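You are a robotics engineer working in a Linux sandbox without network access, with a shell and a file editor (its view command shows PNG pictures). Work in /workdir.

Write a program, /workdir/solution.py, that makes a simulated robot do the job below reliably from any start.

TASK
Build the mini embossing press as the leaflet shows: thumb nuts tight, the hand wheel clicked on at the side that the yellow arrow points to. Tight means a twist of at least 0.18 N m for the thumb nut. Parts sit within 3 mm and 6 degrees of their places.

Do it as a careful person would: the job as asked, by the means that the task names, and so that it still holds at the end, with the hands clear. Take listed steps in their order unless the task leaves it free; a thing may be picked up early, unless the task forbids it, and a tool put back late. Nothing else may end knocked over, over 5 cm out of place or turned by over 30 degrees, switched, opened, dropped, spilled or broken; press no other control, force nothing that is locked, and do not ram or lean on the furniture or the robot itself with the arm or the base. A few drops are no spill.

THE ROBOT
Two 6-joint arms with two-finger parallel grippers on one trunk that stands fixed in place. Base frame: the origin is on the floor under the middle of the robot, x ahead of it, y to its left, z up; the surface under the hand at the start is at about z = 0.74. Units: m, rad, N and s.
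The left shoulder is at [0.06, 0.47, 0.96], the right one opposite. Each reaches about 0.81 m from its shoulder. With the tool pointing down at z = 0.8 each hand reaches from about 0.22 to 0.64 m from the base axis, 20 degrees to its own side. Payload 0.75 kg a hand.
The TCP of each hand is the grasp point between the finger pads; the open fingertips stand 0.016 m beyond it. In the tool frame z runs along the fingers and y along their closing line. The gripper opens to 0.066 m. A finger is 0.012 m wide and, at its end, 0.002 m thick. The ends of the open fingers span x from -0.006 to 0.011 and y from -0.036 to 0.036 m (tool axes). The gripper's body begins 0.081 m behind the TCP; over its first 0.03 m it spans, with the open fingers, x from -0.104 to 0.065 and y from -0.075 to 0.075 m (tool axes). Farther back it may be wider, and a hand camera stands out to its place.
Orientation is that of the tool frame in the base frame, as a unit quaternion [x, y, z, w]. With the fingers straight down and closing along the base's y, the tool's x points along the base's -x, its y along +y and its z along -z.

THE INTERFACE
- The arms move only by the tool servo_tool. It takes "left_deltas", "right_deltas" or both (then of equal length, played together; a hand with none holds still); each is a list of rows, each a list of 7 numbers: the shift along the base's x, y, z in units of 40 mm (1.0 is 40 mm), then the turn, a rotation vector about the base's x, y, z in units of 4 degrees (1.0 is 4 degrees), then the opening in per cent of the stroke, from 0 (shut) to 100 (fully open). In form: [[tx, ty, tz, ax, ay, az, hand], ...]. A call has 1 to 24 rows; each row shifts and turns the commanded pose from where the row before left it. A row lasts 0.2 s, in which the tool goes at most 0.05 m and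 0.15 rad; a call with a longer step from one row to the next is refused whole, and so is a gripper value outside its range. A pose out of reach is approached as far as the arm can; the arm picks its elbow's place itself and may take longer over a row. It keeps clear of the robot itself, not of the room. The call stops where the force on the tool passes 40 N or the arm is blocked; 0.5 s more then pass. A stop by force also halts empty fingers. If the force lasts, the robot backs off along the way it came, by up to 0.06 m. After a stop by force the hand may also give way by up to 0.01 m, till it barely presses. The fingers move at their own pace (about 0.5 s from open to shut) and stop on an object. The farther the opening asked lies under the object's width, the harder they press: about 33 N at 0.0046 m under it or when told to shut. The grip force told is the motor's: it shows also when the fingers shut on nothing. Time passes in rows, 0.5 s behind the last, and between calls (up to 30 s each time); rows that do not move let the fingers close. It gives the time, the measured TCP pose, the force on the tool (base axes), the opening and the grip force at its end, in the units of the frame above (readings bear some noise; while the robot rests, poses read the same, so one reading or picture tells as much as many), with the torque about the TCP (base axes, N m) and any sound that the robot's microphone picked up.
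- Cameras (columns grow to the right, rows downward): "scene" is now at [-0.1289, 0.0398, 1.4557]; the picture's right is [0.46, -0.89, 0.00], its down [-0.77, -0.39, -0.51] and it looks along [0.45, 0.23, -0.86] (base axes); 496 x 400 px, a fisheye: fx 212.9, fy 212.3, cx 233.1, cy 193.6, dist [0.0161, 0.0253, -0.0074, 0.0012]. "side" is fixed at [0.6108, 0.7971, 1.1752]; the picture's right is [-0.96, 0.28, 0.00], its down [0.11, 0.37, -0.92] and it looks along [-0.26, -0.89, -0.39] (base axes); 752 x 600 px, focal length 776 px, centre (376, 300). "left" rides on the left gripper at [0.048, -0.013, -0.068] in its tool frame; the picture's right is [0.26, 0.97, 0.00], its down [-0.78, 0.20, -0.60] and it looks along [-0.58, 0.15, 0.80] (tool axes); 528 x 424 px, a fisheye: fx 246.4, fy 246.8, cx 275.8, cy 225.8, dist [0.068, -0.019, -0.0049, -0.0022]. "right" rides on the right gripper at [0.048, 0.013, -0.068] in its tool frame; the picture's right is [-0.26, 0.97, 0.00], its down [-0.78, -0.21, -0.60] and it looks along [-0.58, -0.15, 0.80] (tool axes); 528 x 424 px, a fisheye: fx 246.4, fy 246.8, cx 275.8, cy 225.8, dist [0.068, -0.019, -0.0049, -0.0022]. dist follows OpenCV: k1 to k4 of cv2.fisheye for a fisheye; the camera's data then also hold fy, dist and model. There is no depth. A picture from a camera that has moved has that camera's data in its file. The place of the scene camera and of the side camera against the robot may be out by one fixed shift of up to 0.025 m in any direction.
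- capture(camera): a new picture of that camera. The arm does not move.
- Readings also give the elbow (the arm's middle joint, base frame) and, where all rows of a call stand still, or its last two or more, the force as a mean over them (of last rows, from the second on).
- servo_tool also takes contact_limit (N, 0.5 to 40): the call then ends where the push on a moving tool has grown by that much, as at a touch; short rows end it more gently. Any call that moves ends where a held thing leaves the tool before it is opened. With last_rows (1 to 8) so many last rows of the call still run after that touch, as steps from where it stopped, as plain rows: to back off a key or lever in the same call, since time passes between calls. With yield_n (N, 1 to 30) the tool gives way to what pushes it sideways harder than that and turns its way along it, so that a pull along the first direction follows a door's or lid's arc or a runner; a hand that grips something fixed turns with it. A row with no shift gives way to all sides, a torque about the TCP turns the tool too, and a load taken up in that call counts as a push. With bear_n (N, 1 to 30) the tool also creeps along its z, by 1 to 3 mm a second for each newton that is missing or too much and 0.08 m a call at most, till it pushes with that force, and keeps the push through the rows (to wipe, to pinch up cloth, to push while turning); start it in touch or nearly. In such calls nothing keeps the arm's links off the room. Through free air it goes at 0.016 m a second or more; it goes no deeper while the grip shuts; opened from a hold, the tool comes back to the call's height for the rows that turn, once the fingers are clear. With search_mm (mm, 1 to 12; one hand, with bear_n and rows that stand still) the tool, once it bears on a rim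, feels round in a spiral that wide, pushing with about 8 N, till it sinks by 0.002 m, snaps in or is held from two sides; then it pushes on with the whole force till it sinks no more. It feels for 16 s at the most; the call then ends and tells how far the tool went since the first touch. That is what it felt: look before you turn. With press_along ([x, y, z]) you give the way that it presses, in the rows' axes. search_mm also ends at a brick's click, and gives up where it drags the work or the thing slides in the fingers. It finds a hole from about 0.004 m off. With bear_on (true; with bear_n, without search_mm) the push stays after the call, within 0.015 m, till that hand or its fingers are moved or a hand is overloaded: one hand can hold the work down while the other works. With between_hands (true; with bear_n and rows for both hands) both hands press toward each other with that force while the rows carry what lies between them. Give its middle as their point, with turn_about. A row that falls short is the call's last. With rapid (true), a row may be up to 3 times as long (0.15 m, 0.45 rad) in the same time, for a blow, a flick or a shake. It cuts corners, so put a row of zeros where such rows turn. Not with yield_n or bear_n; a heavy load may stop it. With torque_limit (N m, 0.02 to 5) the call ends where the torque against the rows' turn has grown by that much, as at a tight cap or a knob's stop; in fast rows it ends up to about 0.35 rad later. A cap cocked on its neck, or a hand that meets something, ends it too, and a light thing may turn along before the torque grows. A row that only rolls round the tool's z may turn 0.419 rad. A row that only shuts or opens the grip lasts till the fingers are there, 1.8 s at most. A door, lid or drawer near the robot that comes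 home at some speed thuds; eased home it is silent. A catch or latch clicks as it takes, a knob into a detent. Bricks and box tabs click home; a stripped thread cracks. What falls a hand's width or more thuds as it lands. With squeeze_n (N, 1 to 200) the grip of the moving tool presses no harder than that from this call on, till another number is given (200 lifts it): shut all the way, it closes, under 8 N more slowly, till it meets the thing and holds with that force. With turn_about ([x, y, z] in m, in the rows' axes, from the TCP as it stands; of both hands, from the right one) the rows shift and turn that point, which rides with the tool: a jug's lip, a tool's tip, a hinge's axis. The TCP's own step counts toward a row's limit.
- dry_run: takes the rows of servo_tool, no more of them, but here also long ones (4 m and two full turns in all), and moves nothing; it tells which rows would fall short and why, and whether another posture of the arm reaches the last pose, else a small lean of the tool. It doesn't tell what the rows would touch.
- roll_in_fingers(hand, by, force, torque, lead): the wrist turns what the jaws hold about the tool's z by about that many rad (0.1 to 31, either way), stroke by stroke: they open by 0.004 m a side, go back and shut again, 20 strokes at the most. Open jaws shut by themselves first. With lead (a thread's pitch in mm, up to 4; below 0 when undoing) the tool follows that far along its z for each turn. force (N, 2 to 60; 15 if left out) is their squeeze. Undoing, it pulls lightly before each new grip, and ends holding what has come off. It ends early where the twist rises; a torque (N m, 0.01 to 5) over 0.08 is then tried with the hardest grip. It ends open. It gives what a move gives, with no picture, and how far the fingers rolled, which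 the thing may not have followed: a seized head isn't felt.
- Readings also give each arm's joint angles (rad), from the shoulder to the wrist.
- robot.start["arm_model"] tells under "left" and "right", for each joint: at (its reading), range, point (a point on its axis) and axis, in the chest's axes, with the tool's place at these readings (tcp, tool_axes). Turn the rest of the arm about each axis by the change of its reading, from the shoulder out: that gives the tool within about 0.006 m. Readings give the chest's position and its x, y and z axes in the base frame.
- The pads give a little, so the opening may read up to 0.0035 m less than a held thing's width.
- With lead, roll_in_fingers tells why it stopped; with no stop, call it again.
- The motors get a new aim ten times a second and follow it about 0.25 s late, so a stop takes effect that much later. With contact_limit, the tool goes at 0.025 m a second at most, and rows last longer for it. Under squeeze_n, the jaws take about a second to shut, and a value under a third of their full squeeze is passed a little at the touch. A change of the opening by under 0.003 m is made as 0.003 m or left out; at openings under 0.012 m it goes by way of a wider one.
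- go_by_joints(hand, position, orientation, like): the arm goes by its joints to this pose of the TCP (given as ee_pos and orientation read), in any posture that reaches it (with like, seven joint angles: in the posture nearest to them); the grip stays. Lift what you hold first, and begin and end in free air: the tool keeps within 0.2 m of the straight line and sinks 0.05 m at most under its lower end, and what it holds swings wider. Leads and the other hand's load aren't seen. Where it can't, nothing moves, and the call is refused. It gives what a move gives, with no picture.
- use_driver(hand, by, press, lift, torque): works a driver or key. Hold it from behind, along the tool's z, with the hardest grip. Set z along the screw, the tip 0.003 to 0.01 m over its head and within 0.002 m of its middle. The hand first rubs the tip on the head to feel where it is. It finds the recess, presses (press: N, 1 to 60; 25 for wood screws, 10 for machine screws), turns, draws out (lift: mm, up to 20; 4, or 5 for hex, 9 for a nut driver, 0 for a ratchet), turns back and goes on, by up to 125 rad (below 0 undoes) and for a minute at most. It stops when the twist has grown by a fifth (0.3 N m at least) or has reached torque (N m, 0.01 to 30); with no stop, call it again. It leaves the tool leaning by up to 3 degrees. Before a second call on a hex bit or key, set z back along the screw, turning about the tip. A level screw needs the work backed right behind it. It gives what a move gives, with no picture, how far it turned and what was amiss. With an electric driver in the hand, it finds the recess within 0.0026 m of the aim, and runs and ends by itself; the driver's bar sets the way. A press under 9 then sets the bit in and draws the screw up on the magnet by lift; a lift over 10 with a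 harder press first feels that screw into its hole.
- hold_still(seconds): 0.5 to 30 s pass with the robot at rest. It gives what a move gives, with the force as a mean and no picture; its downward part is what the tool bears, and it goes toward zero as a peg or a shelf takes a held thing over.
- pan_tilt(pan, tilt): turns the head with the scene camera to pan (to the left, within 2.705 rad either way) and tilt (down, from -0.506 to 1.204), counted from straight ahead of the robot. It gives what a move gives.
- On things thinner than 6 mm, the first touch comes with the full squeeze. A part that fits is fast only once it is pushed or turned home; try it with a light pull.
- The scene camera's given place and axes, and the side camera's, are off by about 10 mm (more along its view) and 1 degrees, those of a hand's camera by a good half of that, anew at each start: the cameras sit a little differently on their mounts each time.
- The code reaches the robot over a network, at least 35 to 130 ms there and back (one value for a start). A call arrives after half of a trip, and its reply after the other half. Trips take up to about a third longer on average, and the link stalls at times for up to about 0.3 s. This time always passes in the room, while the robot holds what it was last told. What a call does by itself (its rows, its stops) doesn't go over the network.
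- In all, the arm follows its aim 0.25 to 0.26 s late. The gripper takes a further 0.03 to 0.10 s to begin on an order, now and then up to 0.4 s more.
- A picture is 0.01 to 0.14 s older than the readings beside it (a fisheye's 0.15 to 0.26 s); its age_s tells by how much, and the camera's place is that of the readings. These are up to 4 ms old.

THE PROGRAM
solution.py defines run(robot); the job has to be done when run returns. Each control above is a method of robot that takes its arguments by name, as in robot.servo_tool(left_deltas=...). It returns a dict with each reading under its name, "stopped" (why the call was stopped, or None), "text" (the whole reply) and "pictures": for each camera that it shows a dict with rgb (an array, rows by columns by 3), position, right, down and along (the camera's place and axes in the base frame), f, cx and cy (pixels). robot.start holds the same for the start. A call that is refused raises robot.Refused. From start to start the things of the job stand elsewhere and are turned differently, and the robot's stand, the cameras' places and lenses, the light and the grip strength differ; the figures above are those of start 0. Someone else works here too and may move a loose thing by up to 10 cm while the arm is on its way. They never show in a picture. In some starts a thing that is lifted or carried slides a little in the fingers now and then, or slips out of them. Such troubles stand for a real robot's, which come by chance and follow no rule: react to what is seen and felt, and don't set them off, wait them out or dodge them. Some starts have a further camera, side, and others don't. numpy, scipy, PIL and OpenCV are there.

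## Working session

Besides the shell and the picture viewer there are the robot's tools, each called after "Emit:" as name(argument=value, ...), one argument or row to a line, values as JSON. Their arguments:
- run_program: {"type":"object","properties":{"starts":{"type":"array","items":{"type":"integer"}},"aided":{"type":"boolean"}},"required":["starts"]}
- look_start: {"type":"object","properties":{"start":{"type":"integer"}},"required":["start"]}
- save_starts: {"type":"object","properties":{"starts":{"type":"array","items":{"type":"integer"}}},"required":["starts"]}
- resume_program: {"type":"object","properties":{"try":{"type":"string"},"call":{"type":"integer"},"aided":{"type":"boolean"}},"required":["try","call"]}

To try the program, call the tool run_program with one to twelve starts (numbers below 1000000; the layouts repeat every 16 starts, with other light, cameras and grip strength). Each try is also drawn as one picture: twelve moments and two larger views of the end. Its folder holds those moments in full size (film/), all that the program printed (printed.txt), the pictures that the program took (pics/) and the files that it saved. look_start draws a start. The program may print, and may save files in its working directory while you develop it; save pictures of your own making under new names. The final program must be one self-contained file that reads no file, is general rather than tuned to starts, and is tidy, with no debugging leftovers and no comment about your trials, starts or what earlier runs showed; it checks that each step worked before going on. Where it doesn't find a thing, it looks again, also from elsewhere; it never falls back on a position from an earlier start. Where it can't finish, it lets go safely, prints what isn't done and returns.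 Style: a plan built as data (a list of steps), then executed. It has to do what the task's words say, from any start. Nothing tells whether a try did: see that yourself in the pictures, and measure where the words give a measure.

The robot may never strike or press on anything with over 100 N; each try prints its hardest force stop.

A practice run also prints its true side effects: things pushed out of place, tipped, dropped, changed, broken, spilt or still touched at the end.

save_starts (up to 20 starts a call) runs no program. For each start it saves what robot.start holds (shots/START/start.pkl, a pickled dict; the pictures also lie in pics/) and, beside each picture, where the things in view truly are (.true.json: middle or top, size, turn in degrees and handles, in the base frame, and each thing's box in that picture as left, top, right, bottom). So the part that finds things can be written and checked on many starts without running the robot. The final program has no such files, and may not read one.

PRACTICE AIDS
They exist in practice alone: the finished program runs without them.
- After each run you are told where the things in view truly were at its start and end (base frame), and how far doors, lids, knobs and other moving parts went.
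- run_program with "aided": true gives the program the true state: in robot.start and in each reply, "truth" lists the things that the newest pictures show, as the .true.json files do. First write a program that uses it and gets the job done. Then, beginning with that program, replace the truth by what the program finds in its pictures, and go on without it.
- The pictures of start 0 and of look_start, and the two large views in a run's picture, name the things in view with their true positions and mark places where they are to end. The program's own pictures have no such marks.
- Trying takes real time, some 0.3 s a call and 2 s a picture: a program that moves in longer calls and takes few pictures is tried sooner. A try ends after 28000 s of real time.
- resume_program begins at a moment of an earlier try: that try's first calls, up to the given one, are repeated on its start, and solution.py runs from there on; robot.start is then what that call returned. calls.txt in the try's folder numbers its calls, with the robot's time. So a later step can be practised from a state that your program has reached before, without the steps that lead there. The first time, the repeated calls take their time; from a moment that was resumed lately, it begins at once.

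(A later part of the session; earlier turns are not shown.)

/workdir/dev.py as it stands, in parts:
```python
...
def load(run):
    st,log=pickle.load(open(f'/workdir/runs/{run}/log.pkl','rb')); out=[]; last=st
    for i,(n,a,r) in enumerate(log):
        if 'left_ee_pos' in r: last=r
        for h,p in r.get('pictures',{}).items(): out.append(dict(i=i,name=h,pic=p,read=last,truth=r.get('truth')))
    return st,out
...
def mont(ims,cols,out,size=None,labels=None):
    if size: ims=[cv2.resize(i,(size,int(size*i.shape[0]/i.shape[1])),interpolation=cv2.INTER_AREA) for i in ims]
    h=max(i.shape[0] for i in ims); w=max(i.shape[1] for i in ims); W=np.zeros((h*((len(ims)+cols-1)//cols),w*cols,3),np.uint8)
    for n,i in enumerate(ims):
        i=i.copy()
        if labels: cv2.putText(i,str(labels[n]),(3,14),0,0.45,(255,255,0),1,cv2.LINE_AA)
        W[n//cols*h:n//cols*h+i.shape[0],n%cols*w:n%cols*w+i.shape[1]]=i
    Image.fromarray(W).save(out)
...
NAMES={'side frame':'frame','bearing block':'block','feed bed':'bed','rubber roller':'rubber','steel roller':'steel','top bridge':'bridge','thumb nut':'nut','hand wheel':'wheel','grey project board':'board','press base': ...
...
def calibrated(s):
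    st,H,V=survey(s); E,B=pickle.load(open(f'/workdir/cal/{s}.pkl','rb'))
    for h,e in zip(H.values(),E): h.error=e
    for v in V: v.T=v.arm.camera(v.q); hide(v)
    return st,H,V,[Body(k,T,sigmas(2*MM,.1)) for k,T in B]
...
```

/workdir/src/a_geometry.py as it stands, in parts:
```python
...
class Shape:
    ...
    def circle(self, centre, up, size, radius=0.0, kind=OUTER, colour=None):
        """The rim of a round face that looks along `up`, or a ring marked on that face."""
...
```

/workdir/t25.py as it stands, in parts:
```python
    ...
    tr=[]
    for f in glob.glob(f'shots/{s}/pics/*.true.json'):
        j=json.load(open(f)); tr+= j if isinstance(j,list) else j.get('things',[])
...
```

View /workdir/start0/pics/000_side.png

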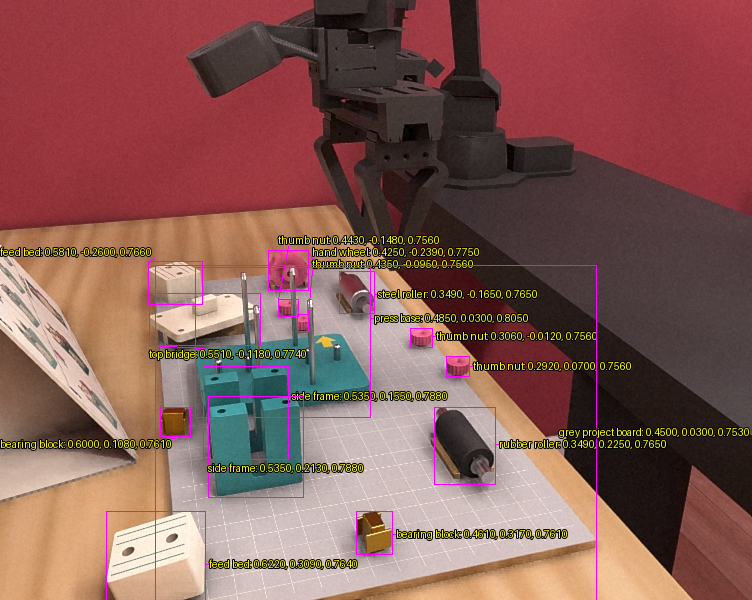

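```bash
cd /workdir; cat runs/013_start15/notes.txt | cut -c1-220 | tail -80; ls v | tail -50
```

```text
   trim [-0.12 -0.14  1.39] [ 0.03 -0.35 -0.06]
  SEARCH from [ 1.25  0.59 98.9 ] [-0.03  0.34  0.07] 7.9 s stopped in row 2 (left hand): it sank and bears again, or is held from two sides; the commanded pose is now the measured one ['the left tool went since the firs
  measure [0.9  0.75 0.85 0.63] [3.63 0.34 1.47] [ 0.58 -3.98 -0.16] [0.16 0.26 0.07]
  -> [ 0.44 -0.81 89.79] [ 0.96 -7.59 -0.95]
  advance 100.3 [-1.61  0.36 93.87] [0.24 0.49 0.28]
  measure [0.85 0.82 0.92 0.74] [0.72 0.01 0.07] [ 0.02 -0.29 -0.01] [ 0.12 -0.38 -0.31]
   trim [1.69 0.02 5.56] [-0.53 -0.57  0.26]
   trim [0.06 0.64 0.8 ] [ 0.24 -0.49  0.  ]
   trim [-0.09 -0.06 -0.66] [-0.12 -0.37  0.19]
  SEARCH from [  0.12   0.04 100.96] [ 0.12  0.38 -0.19] 17.4 s None ['the left tool went since the first touch: [-0.0015, 0.0001, -0.0363]'] [-2.1, 11.4, 0.4]
  measure [0.88 0.82 0.86 0.51] [-0.4  -0.4   0.45] [-1.26  0.19  0.6 ] [-0.11  0.34  0.29]
  -> [ 0.59  1.53 50.26] [-1.63 -1.57  3.67]
  advance 33.5 [-1.1   1.08 29.09] [-0.69  0.29  0.74]
  advance 16.8 [-0.89  1.15 12.77] [-0.59  0.33  0.72]
  advance 0.0 [-0.84  1.04 -1.69] [-0.5   0.26  0.71]
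  measure [0.82 0.93 0.86 0.76] [-0.54  0.02 -0.7 ] [-0.   -0.09 -0.87] [-0.53  0.02 -0.5 ]
  seated [-0.03 -0.   -0.1 ] [ 0.12 -0.1  -0.85]
MARK 2 177 429.4 cpu 64
STEP rubber (0, 0, 20) ['right'] 1.73 429 177
  locate rubber 0.91 [-0.05  0.1   0.25] [-0.68  0.35 -0.45]
   trim [-0.98 -0.48 -0.39] [-0.15  0.2   0.03]
  locate rubber 0.92 [-0.15 -0.1   0.27] [ 0.31 -3.47  0.  ]
   trim [0.43 0.64 0.39] [-0.22 -0.18 -0.29]
  gap 31.2 32.0
  locate rubber 0.94 [0.29 0.65 0.63] [ 0.23  0.24 -0.37]
  locate rubber 0.91 [-0.02  0.01  0.06] [-0.03  0.19 -0.  ]
  observer 0.223 0.85 [0.37 0.24]
  measure [0.91 0.92 0.75 0.89] [ 0.01 -0.04  0.02] [0.12 0.   0.02] [ 1.22 -0.37  0.92]
   trim [ 1.1  -0.97 -0.13] [-0.35  0.48  0.23]
   trim [-0.09 -0.19 -0.22] [-0.36  0.47  0.23]
  SEARCH from [ 2.02 -0.16 69.24] [ 0.36 -0.47 -0.23] 16.1 s stopped in row 2 (right hand): it sank and bears again, or is held from two sides; the commanded pose is now the measured one ['the right tool went since the f
  measure [0.69 0.94 0.69 0.74] [-0.03 -0.01  0.26] [-1.3   0.05  0.28] [-0.39  0.21  0.56]
  -> [ 0.91 -1.02 -0.78] [ 0.39 -0.66  0.29]
  advance 22.5 [-0.72 -1.68 12.55] [-0.26  0.31 -0.25]
  advance 45.7 [-0.56 -2.27 36.28] [-0.52  0.53 -0.26]
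  advance 69.0 [-0.27 -1.2  59.5 ] [-0.54  0.51 -0.13]
  measure [0.83 0.9  0.78 0.88] [0.03 0.08 0.05] [-0.05  0.07 -0.04] [ 0.2  -0.46  0.07]
   trim [-0.45 -0.71 -0.03] [-0.26  0.09  0.05]
   trim [ 0.56  0.01 -0.15] [-0.18  0.01  0.04]
  SEARCH from [-0.23 -1.18 69.14] [ 0.18 -0.01 -0.04] 12.6 s None [] [-0.2, 0.3, 0.1]
  measure [0.66 0.96 0.69 0.81] [-0.02 -0.01 -0.11] [-1.03  0.    0.  ] [-0.3   0.72 -0.18]
  -> [0.77 0.3  6.18] [ 0.26 -1.06 -0.12]
  advance 27.1 [-0.79 -2.21 14.63] [ 0.08  0.5  -0.32]
  advance 48.1 [-0.65 -2.23 35.17] [-0.27  0.81 -0.33]
  advance 69.0 [-0.19 -2.33 56.28] [-0.54  0.86 -0.19]
  measure [0.81 0.9  0.75 0.89] [ 0.02 -0.03  0.08] [ 0.32  0.44 -0.01] [ 0.53 -0.51  0.08]
   trim [ 1.43  0.02 -1.19] [-0.13 -0.27 -0.32]
   trim [-1.22 -1.37 -1.69] [-0.46  0.54 -0.27]
   trim [-0.6  -0.35 -0.51] [-0.38  0.44  0.05]
  SEARCH from [ 0.56  0.31 69.52] [ 0.38 -0.44 -0.05] 10.4 s None ['the right tool went since the first touch: [-0.0013, -0.001, -0.0569]'] [-4.0, -3.7, 0.0]
  measure [0.69 0.96 0.69 0.81] [-0.01 -0.02 -0.08] [-1.21  0.03 -0.  ] [-0.22  0.47  0.14]
  -> [0.88 0.15 4.44] [-0.22 -1.48 -0.19]
  advance 2.0 [-0.55  0.16 -0.57] [ 0.4  -0.06 -0.16]
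  measure [0.77 0.9  0.74 0.87] [-0.24  0.62 -0.71] [-0.01 -0.14 -0.45] [ 0.2  -0.67  0.13]
  seated [-0.46  1.26 -0.83] [ 0.08 -0.2  -0.44]
MARK 3 223 539.1 cpu 77
STEP bed (49, 0, 0) ['right'] 0.88 539 223
  locate bed 0.94 [ 0.13 -0.51  0.82] [-0.56  0.06  0.2 ]
   trim [ 0.97 -0.25  0.64] [-0.27 -0.19 -0.24]
  locate bed 0.92 [ 0.03  0.05 -0.45] [ 0.07 -0.1   0.  ]
   trim [ 1.94 -1.43 -0.25] [-0.07  0.13  0.12]
   trim [ 1.44 -1.09  1.35] [-0.19  0.19 -0.25]
   trim [-0.76  0.22 -0.63] [-0.15  0.28  0.12]
  gap 50.4 52.0
  locate bed 0.82 [-1.03  0.79 -0.44] [-0.19  0.33  0.35]
Traceback (most recent call last):
  File "solution.py", line 1865, in run
    try: cell.perform(step)
         ~~~~~~~~~~~~^^^^^^
  File "solution.py", line 1809, in perform
    return self.install(hops[0], step)
           ~~~~~~~~~~~~^^^^^^^^^^^^^^^
  File "solution.py", line 1764, in install
    self.travel(hand, hand.solve(self.tool_for(hand, step, step.travel * MM + HOVER)))
    ~~~~~~~~~~~^^^^^^^^^^^^^^^^^^^^^^^^^^^^^^^^^^^^^^^^^^^^^^^^^^^^^^^^^^^^^^^^^^^^^^^
  File "solution.py", line 1230, in travel
    raise Trouble("no clear way for the " + hand.name + " arm")
<run_path>.Trouble: no clear way for the right arm

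MARK end 234 564.5 cpu 85
a.png
b.png
c.png
d.png
```

```bash
cd /workdir; ls shots | tr '\n' ' '; ls shots/0 shots/0/pics; python - <<'E'
import json
d=json.load(open('/workdir/shots/0/pics/000_scene.true.json')); print(str(d)[:900])
E
cat > t35.py <<'E'
from dev import *
ims=[]
for s in range(16):
    th={}
    for f in glob.glob(f'shots/{s}/pics/*.true.json'):
        d=json.load(open(f)); d=d if isinstance(d,list) else d.get('things',d)
        for t in d:
            p=t.get('middle') or t.get('top'); th[(t['name'],round(p[0],3),round(p[1],3))]=t
    im=np.full((230,400,3),255,np.uint8)
    P=lambda x,y:(int(200-y*450),int(230-(x-0.2)*450))
    for (n,x,y),t in th.items():
        k=NAMES.get(n)
        if not k: continue
        sz=t.get('size'); a=np.radians(t.get('turn',t.get('turn_deg',0)) or 0)
        c=np.array([[-1,-1],[1,-1],[1,1],[-1,1]])*np.array(sz[:2])/2@np.array([[np.cos(a),np.sin(a)],[-np.sin(a),np.cos(a)]])+[x,y]
        col=dict(nut=(255,0,150),base=(0,120,120),board=(150,150,150),frame=(0,180,180),bed=(200,160,80),block=(160,120,0),wheel=(255,0,0)).get(k,(0,0,0))
        cv2.polylines(im,[np.array([P(*u) for u in c])],True,col,1,cv2.LINE_AA)
        if k not in('nut','board'): cv2.putText(im,k[:3],(P(x,y)[0]-10,P(x,y)[1]+3),0,0.33,col,1)
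    for sd in (-1,1): cv2.circle(im,P(0.06,0.47*sd),int(0.58*450),(0,200,0),1)
    cv2.putText(im,str(s),(3,14),0,0.5,(0,0,255),1); ims.append(im)
mont(ims,4,'v/a.png')
st,H,V,B=calibrated(0); h=H['left']; print(h.hand,h.upper,h.fore,h.crook,h.limits)
E
OMP_NUM_THREADS=1 python t35.py
```

```text
0 1 10 11 12 13 14 15 2 3 4 5 6 7 8 9 shots/0:
pics
start.pkl

shots/0/pics:
000_left.json
000_left.png
000_left.true.json
000_right.json
000_right.png
000_right.true.json
000_scene.json
000_scene.png
000_scene.true.json
000_side.json
000_side.png
000_side.true.json
{'time_s': 0.0, 'things': [{'name': 'side frame', 'centre': [0.535, 0.155, 0.788], 'size': [0.018, 0.074, 0.078], 'yaw': -90.0, 'tilt': 0, 'foot_top_z': [0.749, 0.827], 'box': [270, 125, 284, 149]}, {'name': 'bearing block', 'centre': [0.461, 0.317, 0.761], 'size': [0.024, 0.021, 0.025], 'yaw': 95.0, 'tilt': 0, 'foot_top_z': [0.749, 0.774]}, {'name': 'feed bed', 'centre': [0.622, 0.309, 0.764], 'size': [0.052, 0.058, 0.035], 'yaw': 84.0, 'tilt': 13, 'foot_top_z': [0.74, 0.788], 'box': [244, 112, 259, 126]}, {'name': 'side frame', 'centre': [0.535, 0.213, 0.788], 'size': [0.018, 0.074, 0.078], 'yaw': -90.0, 'tilt': 0, 'foot_top_z': [0.749, 0.827], 'box': [258, 120, 271, 145]}, {'name': 'bearing block', 'centre': [0.6, 0.108, 0.761], 'size': [0.024, 0.021, 0.025], 'yaw': -11.0, 'tilt': 0, 'foot_top_z': [0.749, 0.774]}, {'name': 'feed bed', 'centre': [0.581, -0.26, 0.766], 'size': [0.052, 0Traceback (most recent call last):
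  File "/workdir/t35.py", line 8, in <module>
    p=t.get('middle') or t.get('top'); th[(t['name'],round(p[0],3),round(p[1],3))]=t
                                                           ~^^^
TypeError: 'NoneType' object is not subscriptable
```

```bash
cd /workdir; sed -i "s/p=t.get('middle') or t.get('top')/p=t.get('centre') or t.get('top')/; s/t.get('turn',t.get('turn_deg',0))/t.get('yaw',0)/" t35.py; OMP_NUM_THREADS=1 python t35.py
```

```text
0.19973126945974182 0.3058413641089119 0.2999764824115384 0.19592398167793168 [[-3.05  3.05]
 [-1.82  1.22]
 [ 0.03  3.11]
 [-3.05  3.05]
 [-1.83  2.2 ]
 [-3.05  3.05]]
```

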